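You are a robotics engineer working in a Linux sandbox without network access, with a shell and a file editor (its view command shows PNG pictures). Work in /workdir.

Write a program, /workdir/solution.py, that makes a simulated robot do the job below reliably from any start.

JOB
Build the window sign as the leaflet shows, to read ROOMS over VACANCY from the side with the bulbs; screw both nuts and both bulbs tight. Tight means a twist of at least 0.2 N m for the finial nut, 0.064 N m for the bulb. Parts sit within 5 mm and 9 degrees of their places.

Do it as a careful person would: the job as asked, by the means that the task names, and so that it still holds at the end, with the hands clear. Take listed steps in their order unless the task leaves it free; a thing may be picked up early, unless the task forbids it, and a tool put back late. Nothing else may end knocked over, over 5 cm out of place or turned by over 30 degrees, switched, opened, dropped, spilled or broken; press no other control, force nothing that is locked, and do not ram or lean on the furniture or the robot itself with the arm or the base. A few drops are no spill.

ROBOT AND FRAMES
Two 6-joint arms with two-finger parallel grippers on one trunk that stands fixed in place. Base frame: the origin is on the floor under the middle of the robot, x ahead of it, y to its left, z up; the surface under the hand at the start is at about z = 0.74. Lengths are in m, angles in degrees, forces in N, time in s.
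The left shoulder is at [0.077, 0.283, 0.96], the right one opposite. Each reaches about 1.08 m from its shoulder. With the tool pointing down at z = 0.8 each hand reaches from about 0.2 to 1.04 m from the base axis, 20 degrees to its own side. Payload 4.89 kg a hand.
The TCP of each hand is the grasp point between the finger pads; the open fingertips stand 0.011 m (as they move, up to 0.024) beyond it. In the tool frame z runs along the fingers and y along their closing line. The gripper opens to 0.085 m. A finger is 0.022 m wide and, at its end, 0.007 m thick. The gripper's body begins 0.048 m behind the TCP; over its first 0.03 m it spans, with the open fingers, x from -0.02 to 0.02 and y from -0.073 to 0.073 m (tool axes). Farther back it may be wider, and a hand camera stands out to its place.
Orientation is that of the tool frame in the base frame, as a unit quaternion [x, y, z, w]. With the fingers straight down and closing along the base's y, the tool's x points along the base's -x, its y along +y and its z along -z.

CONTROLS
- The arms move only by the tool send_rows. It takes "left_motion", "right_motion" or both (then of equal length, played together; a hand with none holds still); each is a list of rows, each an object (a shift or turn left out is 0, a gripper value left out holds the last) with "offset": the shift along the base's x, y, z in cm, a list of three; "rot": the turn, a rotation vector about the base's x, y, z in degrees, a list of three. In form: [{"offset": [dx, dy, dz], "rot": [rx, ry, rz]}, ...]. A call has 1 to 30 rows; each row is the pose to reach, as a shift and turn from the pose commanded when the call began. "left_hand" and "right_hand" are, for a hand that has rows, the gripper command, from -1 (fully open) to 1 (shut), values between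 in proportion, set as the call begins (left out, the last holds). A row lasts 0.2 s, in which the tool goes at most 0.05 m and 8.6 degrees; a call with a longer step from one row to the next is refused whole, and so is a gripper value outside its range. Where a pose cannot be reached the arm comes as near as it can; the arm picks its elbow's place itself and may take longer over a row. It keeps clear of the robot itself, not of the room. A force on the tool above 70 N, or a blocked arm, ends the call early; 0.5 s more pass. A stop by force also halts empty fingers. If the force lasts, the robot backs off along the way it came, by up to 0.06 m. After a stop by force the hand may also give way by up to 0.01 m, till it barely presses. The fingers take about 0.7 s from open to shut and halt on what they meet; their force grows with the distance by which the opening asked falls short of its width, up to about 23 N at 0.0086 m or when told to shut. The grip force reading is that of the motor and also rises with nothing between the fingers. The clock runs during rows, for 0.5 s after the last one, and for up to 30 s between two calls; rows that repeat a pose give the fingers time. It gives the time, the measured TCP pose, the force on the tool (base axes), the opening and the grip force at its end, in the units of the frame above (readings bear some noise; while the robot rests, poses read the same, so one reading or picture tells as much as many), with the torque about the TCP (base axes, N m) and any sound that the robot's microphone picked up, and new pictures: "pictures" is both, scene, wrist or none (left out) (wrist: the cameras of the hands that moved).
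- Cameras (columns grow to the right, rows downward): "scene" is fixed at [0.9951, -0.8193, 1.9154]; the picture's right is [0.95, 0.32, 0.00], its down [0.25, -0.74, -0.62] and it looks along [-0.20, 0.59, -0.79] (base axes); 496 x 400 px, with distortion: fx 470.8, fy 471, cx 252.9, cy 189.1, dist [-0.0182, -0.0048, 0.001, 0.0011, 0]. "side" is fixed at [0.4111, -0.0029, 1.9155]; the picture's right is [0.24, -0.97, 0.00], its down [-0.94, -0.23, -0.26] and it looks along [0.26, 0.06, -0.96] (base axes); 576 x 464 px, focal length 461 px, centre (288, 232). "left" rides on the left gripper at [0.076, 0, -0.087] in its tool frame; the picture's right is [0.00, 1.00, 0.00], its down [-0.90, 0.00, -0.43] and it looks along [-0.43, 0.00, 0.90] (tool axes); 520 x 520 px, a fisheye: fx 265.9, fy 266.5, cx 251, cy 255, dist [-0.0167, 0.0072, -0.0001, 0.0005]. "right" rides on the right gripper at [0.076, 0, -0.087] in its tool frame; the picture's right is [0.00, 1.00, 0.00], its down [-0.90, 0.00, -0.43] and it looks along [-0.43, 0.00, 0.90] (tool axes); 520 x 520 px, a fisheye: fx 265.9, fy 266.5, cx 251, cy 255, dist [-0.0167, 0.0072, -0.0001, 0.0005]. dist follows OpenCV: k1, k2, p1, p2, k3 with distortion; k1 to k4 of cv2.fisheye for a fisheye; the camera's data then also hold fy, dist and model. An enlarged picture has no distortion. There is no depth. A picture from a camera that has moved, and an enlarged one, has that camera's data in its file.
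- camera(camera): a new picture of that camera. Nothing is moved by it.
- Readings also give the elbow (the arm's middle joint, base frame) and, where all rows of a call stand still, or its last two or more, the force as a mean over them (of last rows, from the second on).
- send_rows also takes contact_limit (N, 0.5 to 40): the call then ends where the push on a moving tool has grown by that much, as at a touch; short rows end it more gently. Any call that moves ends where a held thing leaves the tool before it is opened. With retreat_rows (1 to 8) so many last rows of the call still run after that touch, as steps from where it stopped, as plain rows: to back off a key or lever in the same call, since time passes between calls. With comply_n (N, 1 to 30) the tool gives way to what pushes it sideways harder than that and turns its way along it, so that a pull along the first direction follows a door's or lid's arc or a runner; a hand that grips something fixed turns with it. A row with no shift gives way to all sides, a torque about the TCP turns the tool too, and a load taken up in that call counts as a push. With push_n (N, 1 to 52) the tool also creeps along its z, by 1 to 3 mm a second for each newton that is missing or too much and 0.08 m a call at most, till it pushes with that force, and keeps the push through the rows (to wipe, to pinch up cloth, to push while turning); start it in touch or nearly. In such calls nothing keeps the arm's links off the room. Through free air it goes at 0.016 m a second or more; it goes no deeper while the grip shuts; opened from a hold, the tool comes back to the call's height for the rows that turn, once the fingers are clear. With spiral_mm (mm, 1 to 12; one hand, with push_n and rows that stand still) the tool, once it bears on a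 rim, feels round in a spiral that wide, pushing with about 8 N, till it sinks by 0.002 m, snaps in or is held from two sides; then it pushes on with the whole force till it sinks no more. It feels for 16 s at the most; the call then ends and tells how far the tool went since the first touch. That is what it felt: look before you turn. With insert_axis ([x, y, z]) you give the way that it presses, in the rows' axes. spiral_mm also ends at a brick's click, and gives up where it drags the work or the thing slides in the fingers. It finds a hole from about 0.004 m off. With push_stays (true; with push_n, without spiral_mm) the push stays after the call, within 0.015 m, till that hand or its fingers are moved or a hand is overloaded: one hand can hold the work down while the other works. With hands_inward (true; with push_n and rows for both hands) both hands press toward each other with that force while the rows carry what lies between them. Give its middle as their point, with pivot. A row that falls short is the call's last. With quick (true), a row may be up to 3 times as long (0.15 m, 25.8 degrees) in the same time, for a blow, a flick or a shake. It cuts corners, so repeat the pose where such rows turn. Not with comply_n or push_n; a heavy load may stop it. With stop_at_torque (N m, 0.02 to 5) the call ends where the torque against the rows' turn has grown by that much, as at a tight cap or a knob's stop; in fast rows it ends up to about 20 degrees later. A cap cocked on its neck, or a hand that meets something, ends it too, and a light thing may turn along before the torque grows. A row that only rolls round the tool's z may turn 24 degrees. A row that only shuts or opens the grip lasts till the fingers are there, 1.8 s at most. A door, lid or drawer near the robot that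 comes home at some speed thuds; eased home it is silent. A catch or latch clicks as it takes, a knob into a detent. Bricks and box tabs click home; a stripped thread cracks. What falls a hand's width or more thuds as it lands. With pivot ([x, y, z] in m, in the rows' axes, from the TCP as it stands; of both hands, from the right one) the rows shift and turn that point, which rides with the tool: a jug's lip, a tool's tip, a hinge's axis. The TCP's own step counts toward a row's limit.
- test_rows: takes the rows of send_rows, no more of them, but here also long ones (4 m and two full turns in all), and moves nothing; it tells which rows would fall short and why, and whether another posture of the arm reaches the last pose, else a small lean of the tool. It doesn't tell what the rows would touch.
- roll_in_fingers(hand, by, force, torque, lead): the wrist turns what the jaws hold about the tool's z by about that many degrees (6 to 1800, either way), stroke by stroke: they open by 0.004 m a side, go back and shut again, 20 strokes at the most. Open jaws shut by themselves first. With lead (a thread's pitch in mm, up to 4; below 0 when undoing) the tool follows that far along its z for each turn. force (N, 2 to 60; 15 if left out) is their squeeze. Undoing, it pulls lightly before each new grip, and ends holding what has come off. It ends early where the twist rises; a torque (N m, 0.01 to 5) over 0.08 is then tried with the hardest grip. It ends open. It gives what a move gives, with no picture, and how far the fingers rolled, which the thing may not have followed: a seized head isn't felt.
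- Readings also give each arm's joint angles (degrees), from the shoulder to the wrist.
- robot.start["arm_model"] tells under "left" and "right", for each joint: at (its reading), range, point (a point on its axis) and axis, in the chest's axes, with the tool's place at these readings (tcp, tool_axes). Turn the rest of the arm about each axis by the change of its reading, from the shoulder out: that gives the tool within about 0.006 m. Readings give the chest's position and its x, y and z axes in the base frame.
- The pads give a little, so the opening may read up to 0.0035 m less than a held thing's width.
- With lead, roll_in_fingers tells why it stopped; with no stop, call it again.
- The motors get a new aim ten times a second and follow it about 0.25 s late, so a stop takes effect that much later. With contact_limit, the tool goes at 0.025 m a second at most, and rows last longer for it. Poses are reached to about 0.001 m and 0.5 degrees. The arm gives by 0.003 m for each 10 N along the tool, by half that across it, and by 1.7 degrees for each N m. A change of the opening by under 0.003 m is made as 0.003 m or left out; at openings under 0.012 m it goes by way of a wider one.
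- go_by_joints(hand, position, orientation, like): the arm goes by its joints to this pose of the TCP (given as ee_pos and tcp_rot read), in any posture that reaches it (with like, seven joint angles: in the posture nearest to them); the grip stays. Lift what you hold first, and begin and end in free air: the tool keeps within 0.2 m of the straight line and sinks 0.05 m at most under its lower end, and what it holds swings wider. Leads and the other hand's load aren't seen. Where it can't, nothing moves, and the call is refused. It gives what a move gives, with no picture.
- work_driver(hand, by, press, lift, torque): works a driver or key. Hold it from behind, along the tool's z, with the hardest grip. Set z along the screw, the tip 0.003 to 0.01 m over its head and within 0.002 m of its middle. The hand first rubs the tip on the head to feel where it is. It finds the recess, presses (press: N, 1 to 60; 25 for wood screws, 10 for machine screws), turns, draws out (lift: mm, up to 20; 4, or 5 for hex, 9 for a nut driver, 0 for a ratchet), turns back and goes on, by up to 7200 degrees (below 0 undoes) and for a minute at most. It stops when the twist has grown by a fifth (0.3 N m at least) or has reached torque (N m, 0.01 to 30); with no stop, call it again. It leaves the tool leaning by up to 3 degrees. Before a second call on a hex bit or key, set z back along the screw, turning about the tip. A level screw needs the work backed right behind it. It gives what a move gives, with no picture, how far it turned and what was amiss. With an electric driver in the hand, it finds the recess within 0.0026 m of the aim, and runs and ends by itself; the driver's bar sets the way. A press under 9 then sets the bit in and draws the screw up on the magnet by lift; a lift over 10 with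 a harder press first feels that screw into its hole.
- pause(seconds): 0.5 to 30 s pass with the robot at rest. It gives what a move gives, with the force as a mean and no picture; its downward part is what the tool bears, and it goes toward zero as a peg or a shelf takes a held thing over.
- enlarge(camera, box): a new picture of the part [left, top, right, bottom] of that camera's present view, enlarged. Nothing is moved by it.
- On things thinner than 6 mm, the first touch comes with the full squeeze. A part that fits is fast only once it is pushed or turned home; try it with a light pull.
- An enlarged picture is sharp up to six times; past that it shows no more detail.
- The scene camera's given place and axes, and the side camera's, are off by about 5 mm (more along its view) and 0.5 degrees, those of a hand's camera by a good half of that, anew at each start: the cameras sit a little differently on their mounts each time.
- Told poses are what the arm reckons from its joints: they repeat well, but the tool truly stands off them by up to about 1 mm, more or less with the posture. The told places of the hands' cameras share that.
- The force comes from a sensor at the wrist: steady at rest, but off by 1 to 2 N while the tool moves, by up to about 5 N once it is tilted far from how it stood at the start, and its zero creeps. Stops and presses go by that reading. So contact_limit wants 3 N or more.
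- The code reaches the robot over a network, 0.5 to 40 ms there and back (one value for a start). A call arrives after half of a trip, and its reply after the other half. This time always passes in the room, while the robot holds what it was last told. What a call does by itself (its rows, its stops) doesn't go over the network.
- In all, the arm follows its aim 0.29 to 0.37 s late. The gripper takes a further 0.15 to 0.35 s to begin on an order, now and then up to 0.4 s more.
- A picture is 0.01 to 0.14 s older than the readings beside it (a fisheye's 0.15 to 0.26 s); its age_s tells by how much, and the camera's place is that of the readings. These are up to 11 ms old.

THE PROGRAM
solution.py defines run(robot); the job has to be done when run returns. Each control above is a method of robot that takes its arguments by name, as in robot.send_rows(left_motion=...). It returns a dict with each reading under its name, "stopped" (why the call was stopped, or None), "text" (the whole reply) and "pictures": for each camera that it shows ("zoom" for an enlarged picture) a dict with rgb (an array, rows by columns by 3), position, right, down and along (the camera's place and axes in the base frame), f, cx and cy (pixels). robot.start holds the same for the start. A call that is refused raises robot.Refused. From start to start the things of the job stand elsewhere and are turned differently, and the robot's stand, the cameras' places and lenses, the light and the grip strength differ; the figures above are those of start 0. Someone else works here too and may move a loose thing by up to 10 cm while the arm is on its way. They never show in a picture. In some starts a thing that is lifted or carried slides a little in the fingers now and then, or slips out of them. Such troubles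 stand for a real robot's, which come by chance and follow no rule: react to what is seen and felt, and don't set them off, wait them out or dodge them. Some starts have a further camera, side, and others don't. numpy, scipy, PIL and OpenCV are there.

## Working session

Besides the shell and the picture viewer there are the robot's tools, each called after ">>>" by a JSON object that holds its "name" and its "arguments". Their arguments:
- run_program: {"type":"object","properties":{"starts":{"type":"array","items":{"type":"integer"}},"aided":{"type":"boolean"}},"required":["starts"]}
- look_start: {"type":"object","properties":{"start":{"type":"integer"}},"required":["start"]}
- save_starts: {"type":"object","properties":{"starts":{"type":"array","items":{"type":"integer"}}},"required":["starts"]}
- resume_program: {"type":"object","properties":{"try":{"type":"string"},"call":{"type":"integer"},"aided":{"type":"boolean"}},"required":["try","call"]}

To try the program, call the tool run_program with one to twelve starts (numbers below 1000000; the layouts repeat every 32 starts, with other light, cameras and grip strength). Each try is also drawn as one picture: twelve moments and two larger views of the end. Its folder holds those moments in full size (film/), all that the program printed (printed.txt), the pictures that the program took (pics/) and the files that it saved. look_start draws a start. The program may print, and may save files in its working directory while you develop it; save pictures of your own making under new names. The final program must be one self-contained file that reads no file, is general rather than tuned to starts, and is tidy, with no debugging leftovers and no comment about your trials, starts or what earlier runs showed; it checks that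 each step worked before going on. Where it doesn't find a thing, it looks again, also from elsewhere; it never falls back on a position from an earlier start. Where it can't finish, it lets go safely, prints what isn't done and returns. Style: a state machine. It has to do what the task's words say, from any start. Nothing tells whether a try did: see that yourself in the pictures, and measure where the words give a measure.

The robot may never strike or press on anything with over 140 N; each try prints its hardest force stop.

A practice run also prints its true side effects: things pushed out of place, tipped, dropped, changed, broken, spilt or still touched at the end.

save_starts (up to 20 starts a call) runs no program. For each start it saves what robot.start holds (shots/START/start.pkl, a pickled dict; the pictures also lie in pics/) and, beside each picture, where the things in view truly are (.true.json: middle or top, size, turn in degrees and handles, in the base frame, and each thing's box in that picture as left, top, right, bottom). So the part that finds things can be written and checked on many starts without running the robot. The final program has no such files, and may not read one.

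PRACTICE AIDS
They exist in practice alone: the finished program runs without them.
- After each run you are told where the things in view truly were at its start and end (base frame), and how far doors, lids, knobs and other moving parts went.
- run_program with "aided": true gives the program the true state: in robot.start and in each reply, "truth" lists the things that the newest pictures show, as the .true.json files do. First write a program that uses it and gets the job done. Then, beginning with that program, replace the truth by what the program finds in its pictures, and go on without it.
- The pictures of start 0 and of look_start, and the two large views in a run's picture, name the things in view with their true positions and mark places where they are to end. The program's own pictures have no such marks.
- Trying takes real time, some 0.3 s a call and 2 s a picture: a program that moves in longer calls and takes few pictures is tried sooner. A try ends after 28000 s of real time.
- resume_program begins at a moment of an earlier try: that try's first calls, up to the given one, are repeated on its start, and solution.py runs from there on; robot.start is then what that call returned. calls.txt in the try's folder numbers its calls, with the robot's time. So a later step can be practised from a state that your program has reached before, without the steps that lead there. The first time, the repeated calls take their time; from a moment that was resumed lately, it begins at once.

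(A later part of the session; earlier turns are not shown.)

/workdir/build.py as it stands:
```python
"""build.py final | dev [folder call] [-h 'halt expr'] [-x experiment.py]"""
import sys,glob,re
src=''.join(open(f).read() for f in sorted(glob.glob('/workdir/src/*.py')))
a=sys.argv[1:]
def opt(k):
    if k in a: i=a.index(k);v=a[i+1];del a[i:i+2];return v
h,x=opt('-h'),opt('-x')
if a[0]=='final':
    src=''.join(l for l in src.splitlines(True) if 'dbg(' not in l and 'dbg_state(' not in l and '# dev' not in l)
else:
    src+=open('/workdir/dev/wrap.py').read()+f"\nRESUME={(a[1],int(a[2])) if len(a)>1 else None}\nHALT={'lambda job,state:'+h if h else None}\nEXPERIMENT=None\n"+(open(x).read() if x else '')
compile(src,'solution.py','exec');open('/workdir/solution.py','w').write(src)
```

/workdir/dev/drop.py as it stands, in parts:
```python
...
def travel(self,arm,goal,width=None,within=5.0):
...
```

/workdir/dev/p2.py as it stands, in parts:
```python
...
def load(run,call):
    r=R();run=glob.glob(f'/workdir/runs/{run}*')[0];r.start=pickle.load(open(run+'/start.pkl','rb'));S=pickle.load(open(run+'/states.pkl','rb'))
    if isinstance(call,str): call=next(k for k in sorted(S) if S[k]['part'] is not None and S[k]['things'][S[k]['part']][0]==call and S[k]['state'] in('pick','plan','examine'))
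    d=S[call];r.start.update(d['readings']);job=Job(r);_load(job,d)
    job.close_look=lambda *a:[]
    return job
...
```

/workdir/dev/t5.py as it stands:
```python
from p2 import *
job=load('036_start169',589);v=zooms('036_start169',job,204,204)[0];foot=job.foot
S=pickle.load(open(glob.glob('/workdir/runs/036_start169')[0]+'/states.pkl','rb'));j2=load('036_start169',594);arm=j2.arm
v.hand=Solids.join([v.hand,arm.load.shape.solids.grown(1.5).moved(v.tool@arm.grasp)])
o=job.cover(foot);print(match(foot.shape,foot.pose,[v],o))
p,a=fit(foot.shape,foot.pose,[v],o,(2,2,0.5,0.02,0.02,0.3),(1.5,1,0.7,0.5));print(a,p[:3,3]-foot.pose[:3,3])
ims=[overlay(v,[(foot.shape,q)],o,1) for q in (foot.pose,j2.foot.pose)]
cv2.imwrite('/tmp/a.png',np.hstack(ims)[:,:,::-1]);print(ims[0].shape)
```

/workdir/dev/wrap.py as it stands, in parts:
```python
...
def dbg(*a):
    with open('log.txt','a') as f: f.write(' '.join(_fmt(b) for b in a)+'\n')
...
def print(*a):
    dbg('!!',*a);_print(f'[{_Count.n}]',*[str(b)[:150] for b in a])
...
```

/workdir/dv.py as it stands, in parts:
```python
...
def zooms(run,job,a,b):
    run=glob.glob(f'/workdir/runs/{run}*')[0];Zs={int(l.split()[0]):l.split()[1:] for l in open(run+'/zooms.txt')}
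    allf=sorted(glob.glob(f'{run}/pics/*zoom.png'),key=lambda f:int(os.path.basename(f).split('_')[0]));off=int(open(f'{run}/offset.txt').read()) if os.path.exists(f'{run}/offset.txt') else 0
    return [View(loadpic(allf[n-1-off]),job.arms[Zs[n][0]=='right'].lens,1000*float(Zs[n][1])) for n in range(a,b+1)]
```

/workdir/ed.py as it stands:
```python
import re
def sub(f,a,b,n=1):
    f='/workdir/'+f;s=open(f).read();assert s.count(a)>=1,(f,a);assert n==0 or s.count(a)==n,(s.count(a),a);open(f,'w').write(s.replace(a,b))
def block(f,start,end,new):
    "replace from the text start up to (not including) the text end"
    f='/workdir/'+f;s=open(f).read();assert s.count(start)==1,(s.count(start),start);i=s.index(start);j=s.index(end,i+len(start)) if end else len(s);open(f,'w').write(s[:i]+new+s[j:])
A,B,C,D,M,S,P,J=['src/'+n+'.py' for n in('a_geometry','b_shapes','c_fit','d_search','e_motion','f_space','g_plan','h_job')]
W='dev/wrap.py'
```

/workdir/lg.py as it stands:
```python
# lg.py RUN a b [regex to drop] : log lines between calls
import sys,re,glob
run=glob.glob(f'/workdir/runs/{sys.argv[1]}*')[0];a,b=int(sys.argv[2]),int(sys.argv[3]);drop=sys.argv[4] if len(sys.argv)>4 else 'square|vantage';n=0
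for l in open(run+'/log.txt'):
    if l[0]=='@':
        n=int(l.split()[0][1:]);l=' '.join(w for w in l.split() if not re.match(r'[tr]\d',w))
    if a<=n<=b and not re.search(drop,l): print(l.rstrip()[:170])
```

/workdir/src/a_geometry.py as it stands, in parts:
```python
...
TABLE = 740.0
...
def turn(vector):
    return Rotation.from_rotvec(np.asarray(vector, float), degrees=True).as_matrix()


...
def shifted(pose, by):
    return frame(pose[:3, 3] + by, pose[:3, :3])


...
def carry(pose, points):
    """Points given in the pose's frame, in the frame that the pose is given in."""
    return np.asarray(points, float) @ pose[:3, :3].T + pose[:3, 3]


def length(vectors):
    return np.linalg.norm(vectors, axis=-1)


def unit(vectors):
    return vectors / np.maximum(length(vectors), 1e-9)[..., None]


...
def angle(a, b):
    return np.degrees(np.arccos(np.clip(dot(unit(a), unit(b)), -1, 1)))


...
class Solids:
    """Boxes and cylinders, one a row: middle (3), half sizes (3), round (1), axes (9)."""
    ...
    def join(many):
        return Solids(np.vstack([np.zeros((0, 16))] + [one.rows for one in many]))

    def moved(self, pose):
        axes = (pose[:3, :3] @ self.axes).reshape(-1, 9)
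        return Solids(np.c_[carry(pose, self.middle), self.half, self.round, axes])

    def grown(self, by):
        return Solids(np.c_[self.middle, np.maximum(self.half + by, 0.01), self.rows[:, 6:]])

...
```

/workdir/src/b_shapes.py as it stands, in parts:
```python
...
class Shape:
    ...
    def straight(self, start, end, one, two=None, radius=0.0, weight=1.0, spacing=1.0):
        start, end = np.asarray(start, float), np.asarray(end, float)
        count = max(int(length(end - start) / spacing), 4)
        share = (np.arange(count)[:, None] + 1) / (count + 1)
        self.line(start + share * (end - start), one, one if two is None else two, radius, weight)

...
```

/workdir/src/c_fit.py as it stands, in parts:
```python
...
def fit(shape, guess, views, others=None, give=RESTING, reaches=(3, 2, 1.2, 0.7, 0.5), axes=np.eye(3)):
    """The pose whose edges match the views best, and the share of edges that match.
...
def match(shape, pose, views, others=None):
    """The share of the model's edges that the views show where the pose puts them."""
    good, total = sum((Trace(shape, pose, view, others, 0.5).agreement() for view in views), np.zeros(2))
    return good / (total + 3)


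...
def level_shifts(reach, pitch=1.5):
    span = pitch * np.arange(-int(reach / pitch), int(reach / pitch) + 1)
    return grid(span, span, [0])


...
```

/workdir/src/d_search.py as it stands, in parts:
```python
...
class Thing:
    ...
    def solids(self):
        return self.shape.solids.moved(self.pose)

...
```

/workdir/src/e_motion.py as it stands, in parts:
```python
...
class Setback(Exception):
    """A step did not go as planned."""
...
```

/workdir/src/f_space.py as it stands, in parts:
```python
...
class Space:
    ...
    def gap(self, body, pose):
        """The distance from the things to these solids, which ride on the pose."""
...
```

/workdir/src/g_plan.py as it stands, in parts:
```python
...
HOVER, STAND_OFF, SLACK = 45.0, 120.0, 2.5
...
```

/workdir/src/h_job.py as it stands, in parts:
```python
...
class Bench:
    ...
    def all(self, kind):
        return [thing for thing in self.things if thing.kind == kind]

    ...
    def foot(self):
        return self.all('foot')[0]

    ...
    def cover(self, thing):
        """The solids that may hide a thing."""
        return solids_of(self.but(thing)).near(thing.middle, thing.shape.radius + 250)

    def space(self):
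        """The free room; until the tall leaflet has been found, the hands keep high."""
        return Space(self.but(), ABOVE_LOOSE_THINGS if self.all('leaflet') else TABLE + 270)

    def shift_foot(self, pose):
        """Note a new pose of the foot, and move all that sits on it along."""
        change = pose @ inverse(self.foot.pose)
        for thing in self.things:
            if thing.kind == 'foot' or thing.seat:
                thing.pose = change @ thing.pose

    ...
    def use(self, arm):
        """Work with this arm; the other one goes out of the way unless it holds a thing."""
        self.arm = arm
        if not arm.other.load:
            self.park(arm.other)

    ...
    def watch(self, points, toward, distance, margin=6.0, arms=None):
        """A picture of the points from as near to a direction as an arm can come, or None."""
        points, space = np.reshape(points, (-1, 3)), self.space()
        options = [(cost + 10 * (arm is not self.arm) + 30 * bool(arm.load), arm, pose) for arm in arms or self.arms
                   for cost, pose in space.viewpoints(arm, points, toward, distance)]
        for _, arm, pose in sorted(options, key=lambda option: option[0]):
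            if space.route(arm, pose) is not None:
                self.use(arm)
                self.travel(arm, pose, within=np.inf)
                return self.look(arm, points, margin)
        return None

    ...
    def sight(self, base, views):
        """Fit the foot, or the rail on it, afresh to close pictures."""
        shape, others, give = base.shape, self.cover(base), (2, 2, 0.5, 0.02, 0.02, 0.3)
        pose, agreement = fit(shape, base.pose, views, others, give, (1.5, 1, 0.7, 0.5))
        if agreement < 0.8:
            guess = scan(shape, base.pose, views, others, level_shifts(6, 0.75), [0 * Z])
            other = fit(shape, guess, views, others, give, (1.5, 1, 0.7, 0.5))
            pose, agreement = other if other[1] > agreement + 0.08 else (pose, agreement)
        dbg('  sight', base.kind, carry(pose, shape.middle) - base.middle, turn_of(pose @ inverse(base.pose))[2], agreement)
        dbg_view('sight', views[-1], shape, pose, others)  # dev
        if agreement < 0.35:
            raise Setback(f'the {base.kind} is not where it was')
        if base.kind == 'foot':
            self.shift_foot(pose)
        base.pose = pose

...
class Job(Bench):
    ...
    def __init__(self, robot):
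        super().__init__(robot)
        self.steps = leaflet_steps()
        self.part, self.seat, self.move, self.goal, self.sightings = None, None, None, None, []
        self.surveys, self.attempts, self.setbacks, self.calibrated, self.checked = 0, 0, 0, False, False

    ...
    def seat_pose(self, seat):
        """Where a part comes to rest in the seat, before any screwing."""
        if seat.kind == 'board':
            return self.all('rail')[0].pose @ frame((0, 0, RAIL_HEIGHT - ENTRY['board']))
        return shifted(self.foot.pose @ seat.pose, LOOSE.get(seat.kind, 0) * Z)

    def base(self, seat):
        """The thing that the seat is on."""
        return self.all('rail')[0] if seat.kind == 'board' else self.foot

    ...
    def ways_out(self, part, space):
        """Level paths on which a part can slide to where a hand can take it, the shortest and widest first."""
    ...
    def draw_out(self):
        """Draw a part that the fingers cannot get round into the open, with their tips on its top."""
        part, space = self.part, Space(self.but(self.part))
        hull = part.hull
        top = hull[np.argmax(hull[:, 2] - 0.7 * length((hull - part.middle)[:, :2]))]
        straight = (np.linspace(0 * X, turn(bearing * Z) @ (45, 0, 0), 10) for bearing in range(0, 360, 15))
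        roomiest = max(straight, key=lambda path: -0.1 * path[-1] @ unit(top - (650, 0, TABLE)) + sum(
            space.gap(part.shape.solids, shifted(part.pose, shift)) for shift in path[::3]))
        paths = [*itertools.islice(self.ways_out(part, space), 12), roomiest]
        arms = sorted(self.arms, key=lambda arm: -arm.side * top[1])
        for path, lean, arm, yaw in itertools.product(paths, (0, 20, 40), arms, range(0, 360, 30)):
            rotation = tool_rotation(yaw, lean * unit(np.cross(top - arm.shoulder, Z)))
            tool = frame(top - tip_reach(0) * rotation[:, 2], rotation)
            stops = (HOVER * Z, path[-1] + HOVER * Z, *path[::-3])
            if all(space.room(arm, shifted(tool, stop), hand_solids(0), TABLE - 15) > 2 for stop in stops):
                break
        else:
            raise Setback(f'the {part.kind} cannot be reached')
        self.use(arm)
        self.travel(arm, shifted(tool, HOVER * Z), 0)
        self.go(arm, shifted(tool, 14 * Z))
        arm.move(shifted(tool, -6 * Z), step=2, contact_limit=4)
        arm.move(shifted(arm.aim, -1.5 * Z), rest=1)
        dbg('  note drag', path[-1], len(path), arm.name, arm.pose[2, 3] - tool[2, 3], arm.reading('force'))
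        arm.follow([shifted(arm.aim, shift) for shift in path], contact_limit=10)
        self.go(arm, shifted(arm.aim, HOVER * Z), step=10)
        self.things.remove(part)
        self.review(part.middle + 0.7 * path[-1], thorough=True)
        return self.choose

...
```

View /tmp/a.png

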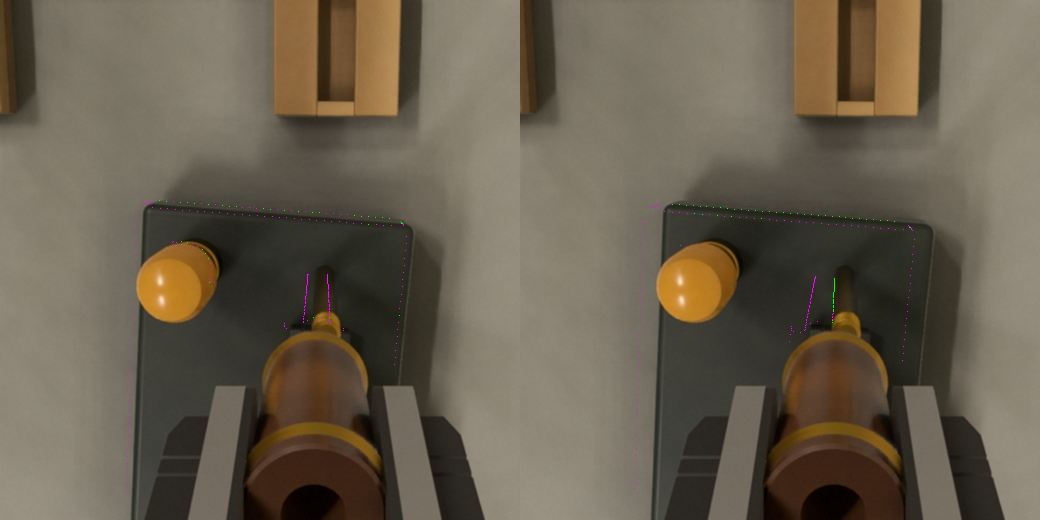

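```bash
cd /workdir && cat runs/03[016]*/log.txt | awk '$1=="sight"{k=$2; v=$NF; b=int(v*10); h[k" "b]++} END{for(x in h) print x, h[x]}' | sort | tr '\n' ';'; echo; grep -H "sight" runs/03[016]*/log.txt | awk '$NF<0.62' | grep -v 036_start169 | cut -c6-110 | head -30
cat > /tmp/e8.py <<'EOF'
from ed import *
block(J,'''        shape, others, give = base.shape, self.cover(base)''','''        dbg('  sight',''','''        shape, others, pose, agreement = base.shape, self.cover(base), None, -1.0
        for shift in sorted(level_shifts(7.5, 2.5), key=length):
            other = fit(shape, shifted(base.pose, shift), views, others, (2, 2, 0.5, 0.02, 0.02, 0.3), (1.5, 1, 0.7, 0.5))
            pose, agreement = other if other[1] > agreement + 0.08 else (pose, agreement)
            if agreement > 0.8:
                break
''')
block(J,'''        straight = (np.linspace(0 * X''','''        arms = sorted(self.arms, key=lambda arm: -arm.side''','''        straight = [np.linspace(0 * X, turn(bearing * Z) @ (45, 0, 0), 10) for bearing in range(0, 360, 15)]
        straight.sort(key=lambda path: 0.1 * path[-1] @ unit(top - (650, 0, TABLE)) - sum(
            space.gap(part.shape.solids, shifted(part.pose, shift)) for shift in path[::3]))
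        failed = [way for place, way in self.drags if length(place - part.middle) < 12]
        paths = [path for path in (*itertools.islice(self.ways_out(part, space), 12), *straight)
                 if all(angle(path[-1], way) > 40 for way in failed)]
''')
sub(J,'''        self.use(arm)
        self.travel(arm, shifted(tool, HOVER * Z), 0)
''','''        self.drags.append((part.middle, path[-1]))
        self.use(arm)
        self.travel(arm, shifted(tool, HOVER * Z), 0)
''')
sub(J,'''self.part, self.seat, self.move, self.goal, self.sightings = None, None, None, None, []''','''self.part, self.seat, self.move, self.goal, self.sightings, self.drags = None, None, None, None, [], []''')
EOF
python /tmp/e8.py; cd dev; cat >> t5.py <<'EOF'
t=time.time();old=foot.pose;job.sight(foot,[v]);print(foot.pose[:3,3]-old[:3,3],match(foot.shape,foot.pose,[v],o),time.time()-t)
t=time.time();old=j2.foot.pose;j2.sight(j2.foot,[v]);print(j2.foot.pose[:3,3]-old[:3,3],match(foot.shape,j2.foot.pose,[v],o),time.time()-t)
EOF
python t5.py
```

```text
foot 3 19;foot 4 8;foot 6 30;foot 7 102;foot 8 319;foot 9 233;rail 7 2;rail 8 10;rail 9 42;
031_start142/log.txt:  sight foot [-0.78 -7.22 -0.09] -0.02 0.49
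036_start164/log.txt:  sight foot [0.1 0.12 0.09] 0.00 0.61
0.08020393267872768
0.2408260781214015 [ 1.08 -0.02  0.  ]
(520, 520, 3)
[ 2.46 -0.16  0.01] 0.6973389674007835 3.7995359897613525
[ 7.54 -0.47  0.04] 0.6881612158205882 3.667630672454834
```

```bash
cd /workdir && grep -n -B8 -A12 "sight foot \[-0.78 -7.22" runs/031_start142/log.txt | grep -v "regard\|square" | cut -c1-150; python - <<'EOF'
from ed import *
sub(J,'''        if agreement < 0.35:
            raise Setback(f'the {base.kind} is not where it was')''','''        if agreement < 0.45:
            raise Setback(f'the {base.kind} is not where it was')''')
sub(J,'''            other = fit(shape, shifted(base.pose, shift), views, others, (2, 2, 0.5, 0.02, 0.02, 0.3), (1.5, 1, 0.7, 0.5))
''','''            guess = shifted(base.pose, shift)
            other = fit(shape, guess, views, others, (2, 2, 0.5, 0.02, 0.02, 0.3), (1.5, 1, 0.7, 0.5))
''')
EOF
python lg.py 036_start169 1140 1175 'square|vantage|choose|deliver|gone' | cut -c1-150; for r in 036; do python sm.py $r 2>&1 | cut -c1-200 | head -30; done
```

```text
390-  lowered 28.13 [-0.09 1.49] [0.05 0.14 -0.02] [-0.2 2.2 -1.7] [-0.15 -0.02 0]
391-  lowered 20.43 [-0.49 1.19] [0.53 0.14 -0.02] [0.3 1.4 1] [-0.09 0.06 0.01]
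393-  height 21.58
394-@547 p176 t1188 r864 deliver rail 
395-@547 p176 t1188 r864 approach rail 
396-  vantage [120 -200 80]
398:  sight foot [-0.78 -7.22 -0.09] -0.02 0.49
399-@551 p178 t1195 r870 insert rail 
403-  sight foot [0.92 -0.03 -0.05] -0.22 0.76
404-  peck 1 [1 0.09 -39.68] [-0.02 -0.06 0.26]
405-  lowered 31.50 [-0.09 -0.07] [0.01 0.07 -0.01] [0.3 0.2 1.9] [-0.02 0.06 0]
407-  height 31.85
408-@563 p181 t1209 r883 deliver rail 
409-@563 p181 t1209 r883 approach rail 
410-  vantage [80 -200 40]
@1153 p384 inspect board
  gauge board [-0.6 -1.14 5.56] [-0.75 3.58 -0.06] 0.78
  gauge board [-1.11 -0.88 5.37] [-0.38 3.06 -0.01] 0.80
  gauge board [-1.12 -0.96 5.49] [-0.43 3.15 -0.01] 0.77
!! inspect: the board does not sit
@1163 p388 recover board
@1172 p392 examine board
  refit board [711.49 9.14 887.88] [0.15 -0.05 -0.2] [-0.02 -0.87 0.15] 0.98 T[0.6 0.1 -0.3] -94/3
  round 292.72 (-185.85,-183.53,299.12)
  board side 0.24 0.69
== 036_start160 @982 p334 t2326 r2447 check_sign board 
   @72 p26 approach bulb | SOUND (heard: thud)
        " | TRUE 74 bulb [694 -49 752] -20.00 93
        " | note DROP bulb None [637.53 -71.09 875.38]
        " | !! approach: dropped (injected)
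   @120 p43 plan bulb | note plan B None 92.79
   @120 p43 draw_out bulb | note drag [-30 30 0] 7 right -0.25 [0.9 -0.1 1.9]
   @178 p62 approach tile C | SOUND (heard: thud)
        " | TRUE 180 letter c tile [645 -136 747] -55.00 90
        " | note DROP tile C [708.75 -122.08 888.83]
        " | !! approach: dropped (injected)
   @181 p62 recover tile C | short of tile (([664 -122 772],0.28),([624 -150 772],0.23),([661 -141 778],0.19))
   @207 p72 plan tile | note plan B (right,64.00,90.00) 90.00
   @423 p146 approach tile A | TRUE 425 letter a tile [865 135 747] -108.00 90
        " | note DROP tile A [807.82 96.61 892.37]
        " | !! approach: dropped (injected)
   @427 p146 inspect tile A | gauge tile A [0.96 -0.46 8.64] [0.19 0.28 -0.35] 0.46
        " | gauge tile A [1.02 -0.53 8.56] [0.02 0.14 -0.24] 0.37
        " | gauge tile A [10.3 -1.32 5.6] [2.8 15.18 3.5] 0.35
        " | !! inspect: the tile A does not sit
   @435 p150 recover tile A | short of tile (([858 143 772],0.33),([859 136 778],0.25),([865 147 772],0.25))
   @457 p159 plan tile A | note plan B (left,40.00,90.00) 90.00
   @479 p165 plan tile A | plan left None 133.26 pick (-59.81,[25.93 15.09 -0]) place [632 165 740] (-30.00,[-30 -51.96 0]) [0 -3.46 36]
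   @568 p195 approach pillar | SOUND (heard: thud)
        " | note DROP pillar None [805.15 -171.83 929.96]
        " | !! approach: dropped (injected)
   @572 p195 inspect pillar | gauge right pillar [-4.4 6.47 15.22] [-34.66 -22.96 -8.27] 0.22
        " | gauge right pillar [-2.36 8.03 14.64] [-34.57 -25.31 2.33] 0.13
        " | gauge right pillar [0.73 -0.58 88.54] [1.13 -0.36 0] 0.14
        " | !! inspect: the right pillar does not sit
```

```bash
cd /workdir/dev && cat > t6.py <<'EOF'
from p2 import *
k=int(sys.argv[1]);rng=np.random.default_rng(k);n=0;bad=0
for run in (['031_start142','031_start135','036_start164'],['031_start130','036_start169','036_start173'])[k]:
    S=pickle.load(open(f'/workdir/runs/{run}/states.pkl','rb'));calls=sorted(S)
    for a,b in zip(calls,calls[1:]):
        if S[a]['state']=='approach' and S[b]['state']=='insert':
            job=load(run,b);arm=job.arm;v=zooms(run,job,S[b]['pics'],S[b]['pics'])[0];base=job.base(job.seat)
            v.hand=Solids.join([v.hand,arm.load.shape.solids.grown(1.5).moved(v.tool@arm.grasp)])
            ref=base.pose.copy();seat=job.seat_pose(job.seat)[:3,3];m0=match(base.shape,ref,[v],job.cover(base))
            d=np.r_[rng.uniform(-3.5,3.5,2),0]
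            if base.kind=='foot': job.shift_foot(shifted(ref,d))
            else: base.pose=shifted(ref,d)
            try: job.sight(base,[v])
            except Setback as e: print(e)
            e=job.seat_pose(job.seat)[:3,3]-seat;n+=1
            if length(e)>0.9: print(run,a,job.seat,d.round(1),e.round(1),round(m0,2),round(match(base.shape,base.pose,[v],job.cover(base)),2))
print('n',n)
EOF
export OMP_NUM_THREADS=1 OPENBLAS_NUM_THREADS=1; (timeout 570 python t6.py 0 > /tmp/o0 2>&1 &  timeout 570 python t6.py 1 > /tmp/o1 2>&1; wait); cat /tmp/o0 /tmp/o1
```

```text
031_start142 376 tile V [ 2.5 -3.3  0. ] [ 0.4 -2.5  0. ] 0.69 0.64
031_start135 1085 board [0.9 3.  0. ] [-0.2  2.4 -0.2] 0.91 0.86
036_start164 483 right pillar [3.  3.3 0. ] [ 1.7  2.7 -0. ] 0.86 0.77
n 51
031_start130 76 right bulb [0.1 3.2 0. ] [-0.6  1.2 -0.1] 0.92 0.94
031_start130 534 right nut [3.2 1.6 0. ] [ 4.  -0.7  0. ] 0.81 0.63
036_start169 589 left pillar [1.3 2.  0. ] [ 7.6 -2.6  0. ] 0.34 0.6
the foot is not where it was
036_start169 606 left pillar [-2.2  2.1  0. ] [-2.2  2.1  0. ] 0.4 0.04
the foot is not where it was
036_start169 622 left pillar [-2.2 -2.9  0. ] [-2.2 -2.9 -0. ] 0.4 0.01
036_start169 638 left pillar [2.5 2.5 0. ] [ 7.8 -0.6  0. ] 0.39 0.7
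036_start169 654 left pillar [ 2.6 -0.2  0. ] [ 7.8 -0.5  0. ] 0.38 0.69
036_start169 670 left pillar [-1.6 -3.5  0. ] [ 7.6 -2.6  0. ] 0.39 0.66
036_start169 722 left pillar [1.  1.5 0. ] [ 7.6  1.3 -0.1] 0.38 0.65
036_start169 739 left pillar [ 2.3 -1.5  0. ] [ 7.8 -0.5  0. ] 0.38 0.61
the foot is not where it was
036_start169 755 left pillar [-2.  1.  0.] [-2.  1.  0.] 0.39 0.03
036_start169 771 left pillar [2.1 3.2 0. ] [ 7.8  1.4 -0. ] 0.38 0.72
the foot is not where it was
036_start169 791 left pillar [-2.4 -0.1  0. ] [-2.4 -0.1 -0. ] 0.38 0.11
036_start169 807 left pillar [ 2.8 -0.5  0. ] [ 7.2 -2.6 -0. ] 0.38 0.59
036_start169 823 left pillar [ 0.6 -3.3  0. ] [ 7.2 -2.7 -0. ] 0.39 0.66
036_start173 181 tile A [-0.7 -3.5  0. ] [-0.5 -3.1 -0. ] 0.69 0.67
n 59
```

```bash
cd /workdir && wc -l src/*.py && grep -n "def sight" -A75 src/h_job.py | head -140
```

```text
   148 src/a_geometry.py
   250 src/b_shapes.py
   263 src/c_fit.py
   313 src/d_search.py
   154 src/e_motion.py
    98 src/f_space.py
   181 src/g_plan.py
  1053 src/h_job.py
  2460 total
239:    def sight(self, base, views):
240-        """Fit the foot, or the rail on it, afresh to close pictures."""
241-        shape, others, pose, agreement = base.shape, self.cover(base), None, -1.0
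242-        for shift in sorted(level_shifts(7.5, 2.5), key=length):
243-            guess = shifted(base.pose, shift)
244-            other = fit(shape, guess, views, others, (2, 2, 0.5, 0.02, 0.02, 0.3), (1.5, 1, 0.7, 0.5))
245-            pose, agreement = other if other[1] > agreement + 0.08 else (pose, agreement)
246-            if agreement > 0.8:
247-                break
248-        dbg('  sight', base.kind, carry(pose, shape.middle) - base.middle, turn_of(pose @ inverse(base.pose))[2], agreement)
249-        dbg_view('sight', views[-1], shape, pose, others)  # dev
250-        if agreement < 0.45:
251-            raise Setback(f'the {base.kind} is not where it was')
252-        if base.kind == 'foot':
253-            self.shift_foot(pose)
254-        base.pose = pose
255-
256-    def regard(self, arm, points=np.zeros((0, 3)), pivot=0.7):
257-        """A picture of the load and of the points, from which the load's place in the fingers is taken."""
258-        load, shape = arm.load, arm.load.shape
259-        if not arm.holds:
260-            raise Setback(f'the {load.kind} has left the fingers')
261-        view = arm.look(np.vstack([carry(arm.pose @ arm.grasp, shape.hull), points]))
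262-        load.pose, axes = view.tool @ arm.grasp, view.tool[:3, :3]
263-        others, reaches = self.cover(load), (2.2, 1.5, 1, 0.7, 0.5)
264-        pose, agreement = fit(shape, load.pose, [view], others, (1, 0.7, 1, 0.3, pivot, 0.3), reaches, axes)
265-        first = agreement  # dev
266-        if agreement < min(0.8, arm.likeness - 0.08):
267-            span, turns = np.arange(-16, 16.1, 0.8), pivot * np.arange(-30, 31, 2.5)
268-            slid = scan(shape, load.pose, [view], others, grid(span, [0], span) @ axes.T, np.outer(turns, axes[:, 1]))
269-            other = fit(shape, slid, [view], others, (4, 0.7, 4, 0.5, 5 * pivot, 0.5), reaches[1:], axes)
270-            if other[1] > agreement + 0.08:
271-                pose, agreement = other
272-        shift, tilt = carry(pose, shape.middle) - load.middle, turn_of(pose @ inverse(load.pose))
273-        dbg('  regard', shift @ axes, tilt @ axes, first, agreement, arm.width)
274-        dbg_view('regard', view, shape, pose, others)  # dev
275-        if length(shift) > 2.5 or length(tilt) > 1.5 or agreement < min(0.6, arm.likeness - 0.08):
276-            self.doubt(arm)
277-        if agreement < 0.25:
278-            raise Setback(f'the {load.kind} cannot be made out in the fingers')
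279-        arm.grasp, load.pose = inverse(view.tool) @ pose, pose
280-        arm.likeness = agreement if pivot < 0.5 else arm.likeness
281-        view.hand = Solids.join([view.hand, shape.solids.grown(1.5).moved(pose)])
282-        return view
283-
284-    @staticmethod
285-    def doubt(arm):
286-        """The hand's own camera sees a flat load edge-on, and cannot tell how far it has tilted."""
287-        arm.slid = arm.load.kind in FLAT and abs(arm.grasp[1, 1]) > 0.9
288-
289-    def glance(self, arm):
290-        """Show a load that has slid to the other hand's camera, which takes its tilt from the side."""
291-        load, shape, space, yaw = arm.load, arm.load.shape, self.space(), yaw_and_lean(arm.aim)[0]
292-        poses = [frame((x, 70 * arm.side, TABLE + 280), turn((facing - yaw) * Z) @ arm.aim[:3, :3])
293-                 for x in (650, 740, 560) for facing in ((0, 180) if abs(yaw) < 90 else (180, 0))]
294-        pose = next((pose for pose in poses if space.room(arm, pose, arm.body, space.floor) > 15), None)
295-        if pose is not None:
296-            self.travel(arm, pose, within=np.inf)
297-        self.regard(arm)
298-        view = self.watch(load.hull, 0.4 * Z - arm.side * Y, 280 + shape.radius, 30, [arm.other])
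299-        self.use(arm)
300-        if view:
301-            span, others, axes = np.arange(-18, 18.1, 1.2), self.cover(load), arm.pose[:3, :3]
302-            guess = scan(shape, load.pose, [view], others, grid(span, [0], span) @ axes.T,
303-                         np.outer(np.arange(-30, 31, 1.5), axes[:, 1]))
304-            pose, agreement = fit(shape, guess, [view], others, (3, 1, 3, 0.1, 4, 0.1), (2, 1.2, 0.7, 0.5), axes)
305-            dbg('  glance', (carry(pose, shape.middle) - load.middle) @ axes, turn_of(pose @ inverse(load.pose)) @ axes, agreement, angle(view.eye - load.middle, -arm.side * Y), angle(pose[:3, 2], Z), tru(load))
306-            dbg_view('glance', view, shape, pose, others)  # dev
307-            if agreement > 0.55:
308-                sideways = (carry(pose, shape.middle) - load.middle) @ axes[:, 1] * axes[:, 1]
309-                arm.grasp, arm.likeness = inverse(arm.pose) @ shifted(pose, -sideways), 0.0
310-        self.regard(arm, pivot=0.1)
311-        arm.slid = False
312-
313-
314-class Job(Bench):
```

```bash
cd /workdir && cat dev/t6.py && grep -n "def level_shifts" -A8 src/*.py && grep -n "self.sight(" -B6 -A4 src/h_job.py | head -90
```

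```text
from p2 import *
k=int(sys.argv[1]);rng=np.random.default_rng(k);n=0;bad=0
for run in (['031_start142','031_start135','036_start164'],['031_start130','036_start169','036_start173'])[k]:
    S=pickle.load(open(f'/workdir/runs/{run}/states.pkl','rb'));calls=sorted(S)
    for a,b in zip(calls,calls[1:]):
        if S[a]['state']=='approach' and S[b]['state']=='insert':
            job=load(run,b);arm=job.arm;v=zooms(run,job,S[b]['pics'],S[b]['pics'])[0];base=job.base(job.seat)
            v.hand=Solids.join([v.hand,arm.load.shape.solids.grown(1.5).moved(v.tool@arm.grasp)])
            ref=base.pose.copy();seat=job.seat_pose(job.seat)[:3,3];m0=match(base.shape,ref,[v],job.cover(base))
            d=np.r_[rng.uniform(-3.5,3.5,2),0]
            if base.kind=='foot': job.shift_foot(shifted(ref,d))
            else: base.pose=shifted(ref,d)
            try: job.sight(base,[v])
            except Setback as e: print(e)
            e=job.seat_pose(job.seat)[:3,3]-seat;n+=1
            if length(e)>0.9: print(run,a,job.seat,d.round(1),e.round(1),round(m0,2),round(match(base.shape,base.pose,[v],job.cover(base)),2))
print('n',n)
src/c_fit.py:226:def level_shifts(reach, pitch=1.5):
src/c_fit.py-227-    span = pitch * np.arange(-int(reach / pitch), int(reach / pitch) + 1)
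src/c_fit.py-228-    return grid(span, span, [0])
src/c_fit.py-229-
src/c_fit.py-230-
src/c_fit.py-231-def tumble(shape, guess, views, others):
src/c_fit.py-232-    """Like fit, for a thing that may be tilted any way and a good bit off the guess; a long one most of all rolled."""
src/c_fit.py-233-    span, steps, along = np.arange(-9, 9.1, 1.5), np.arange(-4, 5), unit(guess[:3, 0] * (1, 1, 0) + 1e-6 * X)
src/c_fit.py-234-    girth = length((shape.hull - shape.middle)[:, 1:]).max()
771-        dbg('  vantage', pose[:3, 3] - self.over_seat(0)[:3, 3])
772-        self.travel(arm, pose, within=np.inf)
773-        self.regard(arm)
774-        if arm.slid:
775-            return self.deliver
776-        self.sightings = [self.look(arm, end, 45)]
777:        self.sight(base, self.sightings)
778-        self.travel(arm, self.over_seat(20))
779-        return self.insert
780-
781-    def insert(self):
--
783-        arm, part, base = self.arm, self.part, self.base(self.seat)
784-        self.regard(arm)
785-        self.square(arm, self.over_seat(8), np.degrees(0.65 / part.shape.radius))
786-        view = self.regard(arm, part.pose[:3, 3] + grid((-35, 35), (-35, 35), (-15,)))
787-        if arm.slid:
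788-            return self.deliver
789:        self.sight(base, self.sightings + [view])
790-        along = unit(np.cross(arm.aim[:3, 1], Z))
791-        axes, entry = np.array([along, np.cross(Z, along)]), ENTRY[part.kind] - LOOSE.get(part.kind, 0)
792-        way = (base.pose @ self.goal)[:3, 3] - part.pose[:3, 3] + ATTEMPTS[self.attempts] @ axes
793-        way[:2] += INJECT if 'INJECT' in globals() else 0  # dev
```

```bash
cd /workdir && cp src/h_job.py /tmp/h_job_bak.py && python - <<'E'
from ed import *
sub(J,"""        shape, others, pose, agreement = base.shape, self.cover(base), None, -1.0
        for shift in sorted(level_shifts(7.5, 2.5), key=length):
            guess = shifted(base.pose, shift)
            other = fit(shape, guess, views, others, (2, 2, 0.5, 0.02, 0.02, 0.3), (1.5, 1, 0.7, 0.5))
            pose, agreement = other if other[1] > agreement + 0.08 else (pose, agreement)
            if agreement > 0.8:
                break
""","""        shape, others, fits = base.shape, self.cover(base), []
        for shift in sorted(level_shifts(7.5, 2.5), key=length):
            guess = shifted(base.pose, shift)
            fits.append(fit(shape, guess, views, others, (2, 2, 0.5, 0.02, 0.02, 0.3), (1.5, 1, 0.7, 0.5)))
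            if fits[-1][1] > 0.8:
                break
        pose, agreement = max(fits, key=lambda one: one[1] - 0.015 * length(carry(one[0], shape.middle) - base.middle))
""")
E
python build.py dev && cd dev && (timeout 560 python t6.py 0 > /tmp/t60.txt 2>&1 & timeout 560 python t6.py 1 > /tmp/t61.txt 2>&1; wait); grep -v "^  sight" /tmp/t60.txt /tmp/t61.txt | cut -c1-200
```

```text
/tmp/t60.txt:031_start135 1085 board [0.9 3.  0. ] [-0.2  2.4 -0.2] 0.91 0.86
/tmp/t60.txt:n 51
/tmp/t61.txt:031_start130 76 right bulb [0.1 3.2 0. ] [-0.6  1.2 -0.1] 0.92 0.94
/tmp/t61.txt:036_start169 589 left pillar [1.3 2.  0. ] [ 7.8 -0.5  0. ] 0.34 0.7
/tmp/t61.txt:the foot is not where it was
/tmp/t61.txt:036_start169 606 left pillar [-2.2  2.1  0. ] [-2.2  2.1  0. ] 0.4 0.04
/tmp/t61.txt:the foot is not where it was
/tmp/t61.txt:036_start169 622 left pillar [-2.2 -2.9  0. ] [-2.2 -2.9 -0. ] 0.4 0.01
/tmp/t61.txt:036_start169 638 left pillar [2.5 2.5 0. ] [ 7.8 -0.6  0. ] 0.39 0.7
/tmp/t61.txt:036_start169 654 left pillar [ 2.6 -0.2  0. ] [ 7.8 -0.5  0. ] 0.38 0.69
/tmp/t61.txt:036_start169 670 left pillar [-1.6 -3.5  0. ] [ 7.6 -2.6  0. ] 0.39 0.66
/tmp/t61.txt:036_start169 722 left pillar [1.  1.5 0. ] [ 7.7 -0.6  0. ] 0.38 0.68
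/tmp/t61.txt:036_start169 739 left pillar [ 2.3 -1.5  0. ] [ 7.7 -2.6  0. ] 0.38 0.65
/tmp/t61.txt:the foot is not where it was
/tmp/t61.txt:036_start169 755 left pillar [-2.  1.  0.] [-2.  1.  0.] 0.39 0.03
/tmp/t61.txt:036_start169 771 left pillar [2.1 3.2 0. ] [ 7.7 -0.6  0. ] 0.38 0.72
/tmp/t61.txt:the foot is not where it was
/tmp/t61.txt:036_start169 791 left pillar [-2.4 -0.1  0. ] [-2.4 -0.1 -0. ] 0.38 0.11
/tmp/t61.txt:036_start169 807 left pillar [ 2.8 -0.5  0. ] [ 7.9  1.  -0. ] 0.38 0.73
/tmp/t61.txt:036_start169 823 left pillar [ 0.6 -3.3  0. ] [ 7.2 -2.7 -0. ] 0.39 0.66
/tmp/t61.txt:036_start173 181 tile A [-0.7 -3.5  0. ] [-0.5 -3.1 -0. ] 0.69 0.67
/tmp/t61.txt:n 59
```

```bash
cd /workdir && python build.py dev && tail -20 solution.py
```

```text
    _STATES[_Count.n]=_dump(job,state);pickle.dump(_STATES,open('states.pkl','wb'))
    if HALT and HALT(job,state.__name__): raise _Halt
_run=run
def run(robot):
    robot=_Count(robot)
    try:
        if not RESUME:
            pickle.dump(robot.start,open('start.pkl','wb'));_run(robot)
        else:
            folder,call=RESUME;d=pickle.load(open(f'/workdir/runs/{folder}/states.pkl','rb'))[call];_Count.n=call;_Count.pics=d.get('pics',0);open('offset.txt','w').write(str(_Count.pics))
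            st=pickle.load(open(f'/workdir/runs/{folder}/start.pkl','rb'));pickle.dump(st,open('start.pkl','wb'))
            robot.start.update({**st,**d['readings']})
            job=Job(robot);state=_load(job,d)
            (EXPERIMENT or Job.run)(job,state);print('done',[str(s) for s in job.seats if not s.done])
    except _Halt: print('halted')
    _print('real',round(time.time()-_T0),'calls',_Count.n,'pics',_Count.pics)

RESUME=None
HALT=None
EXPERIMENT=None
```

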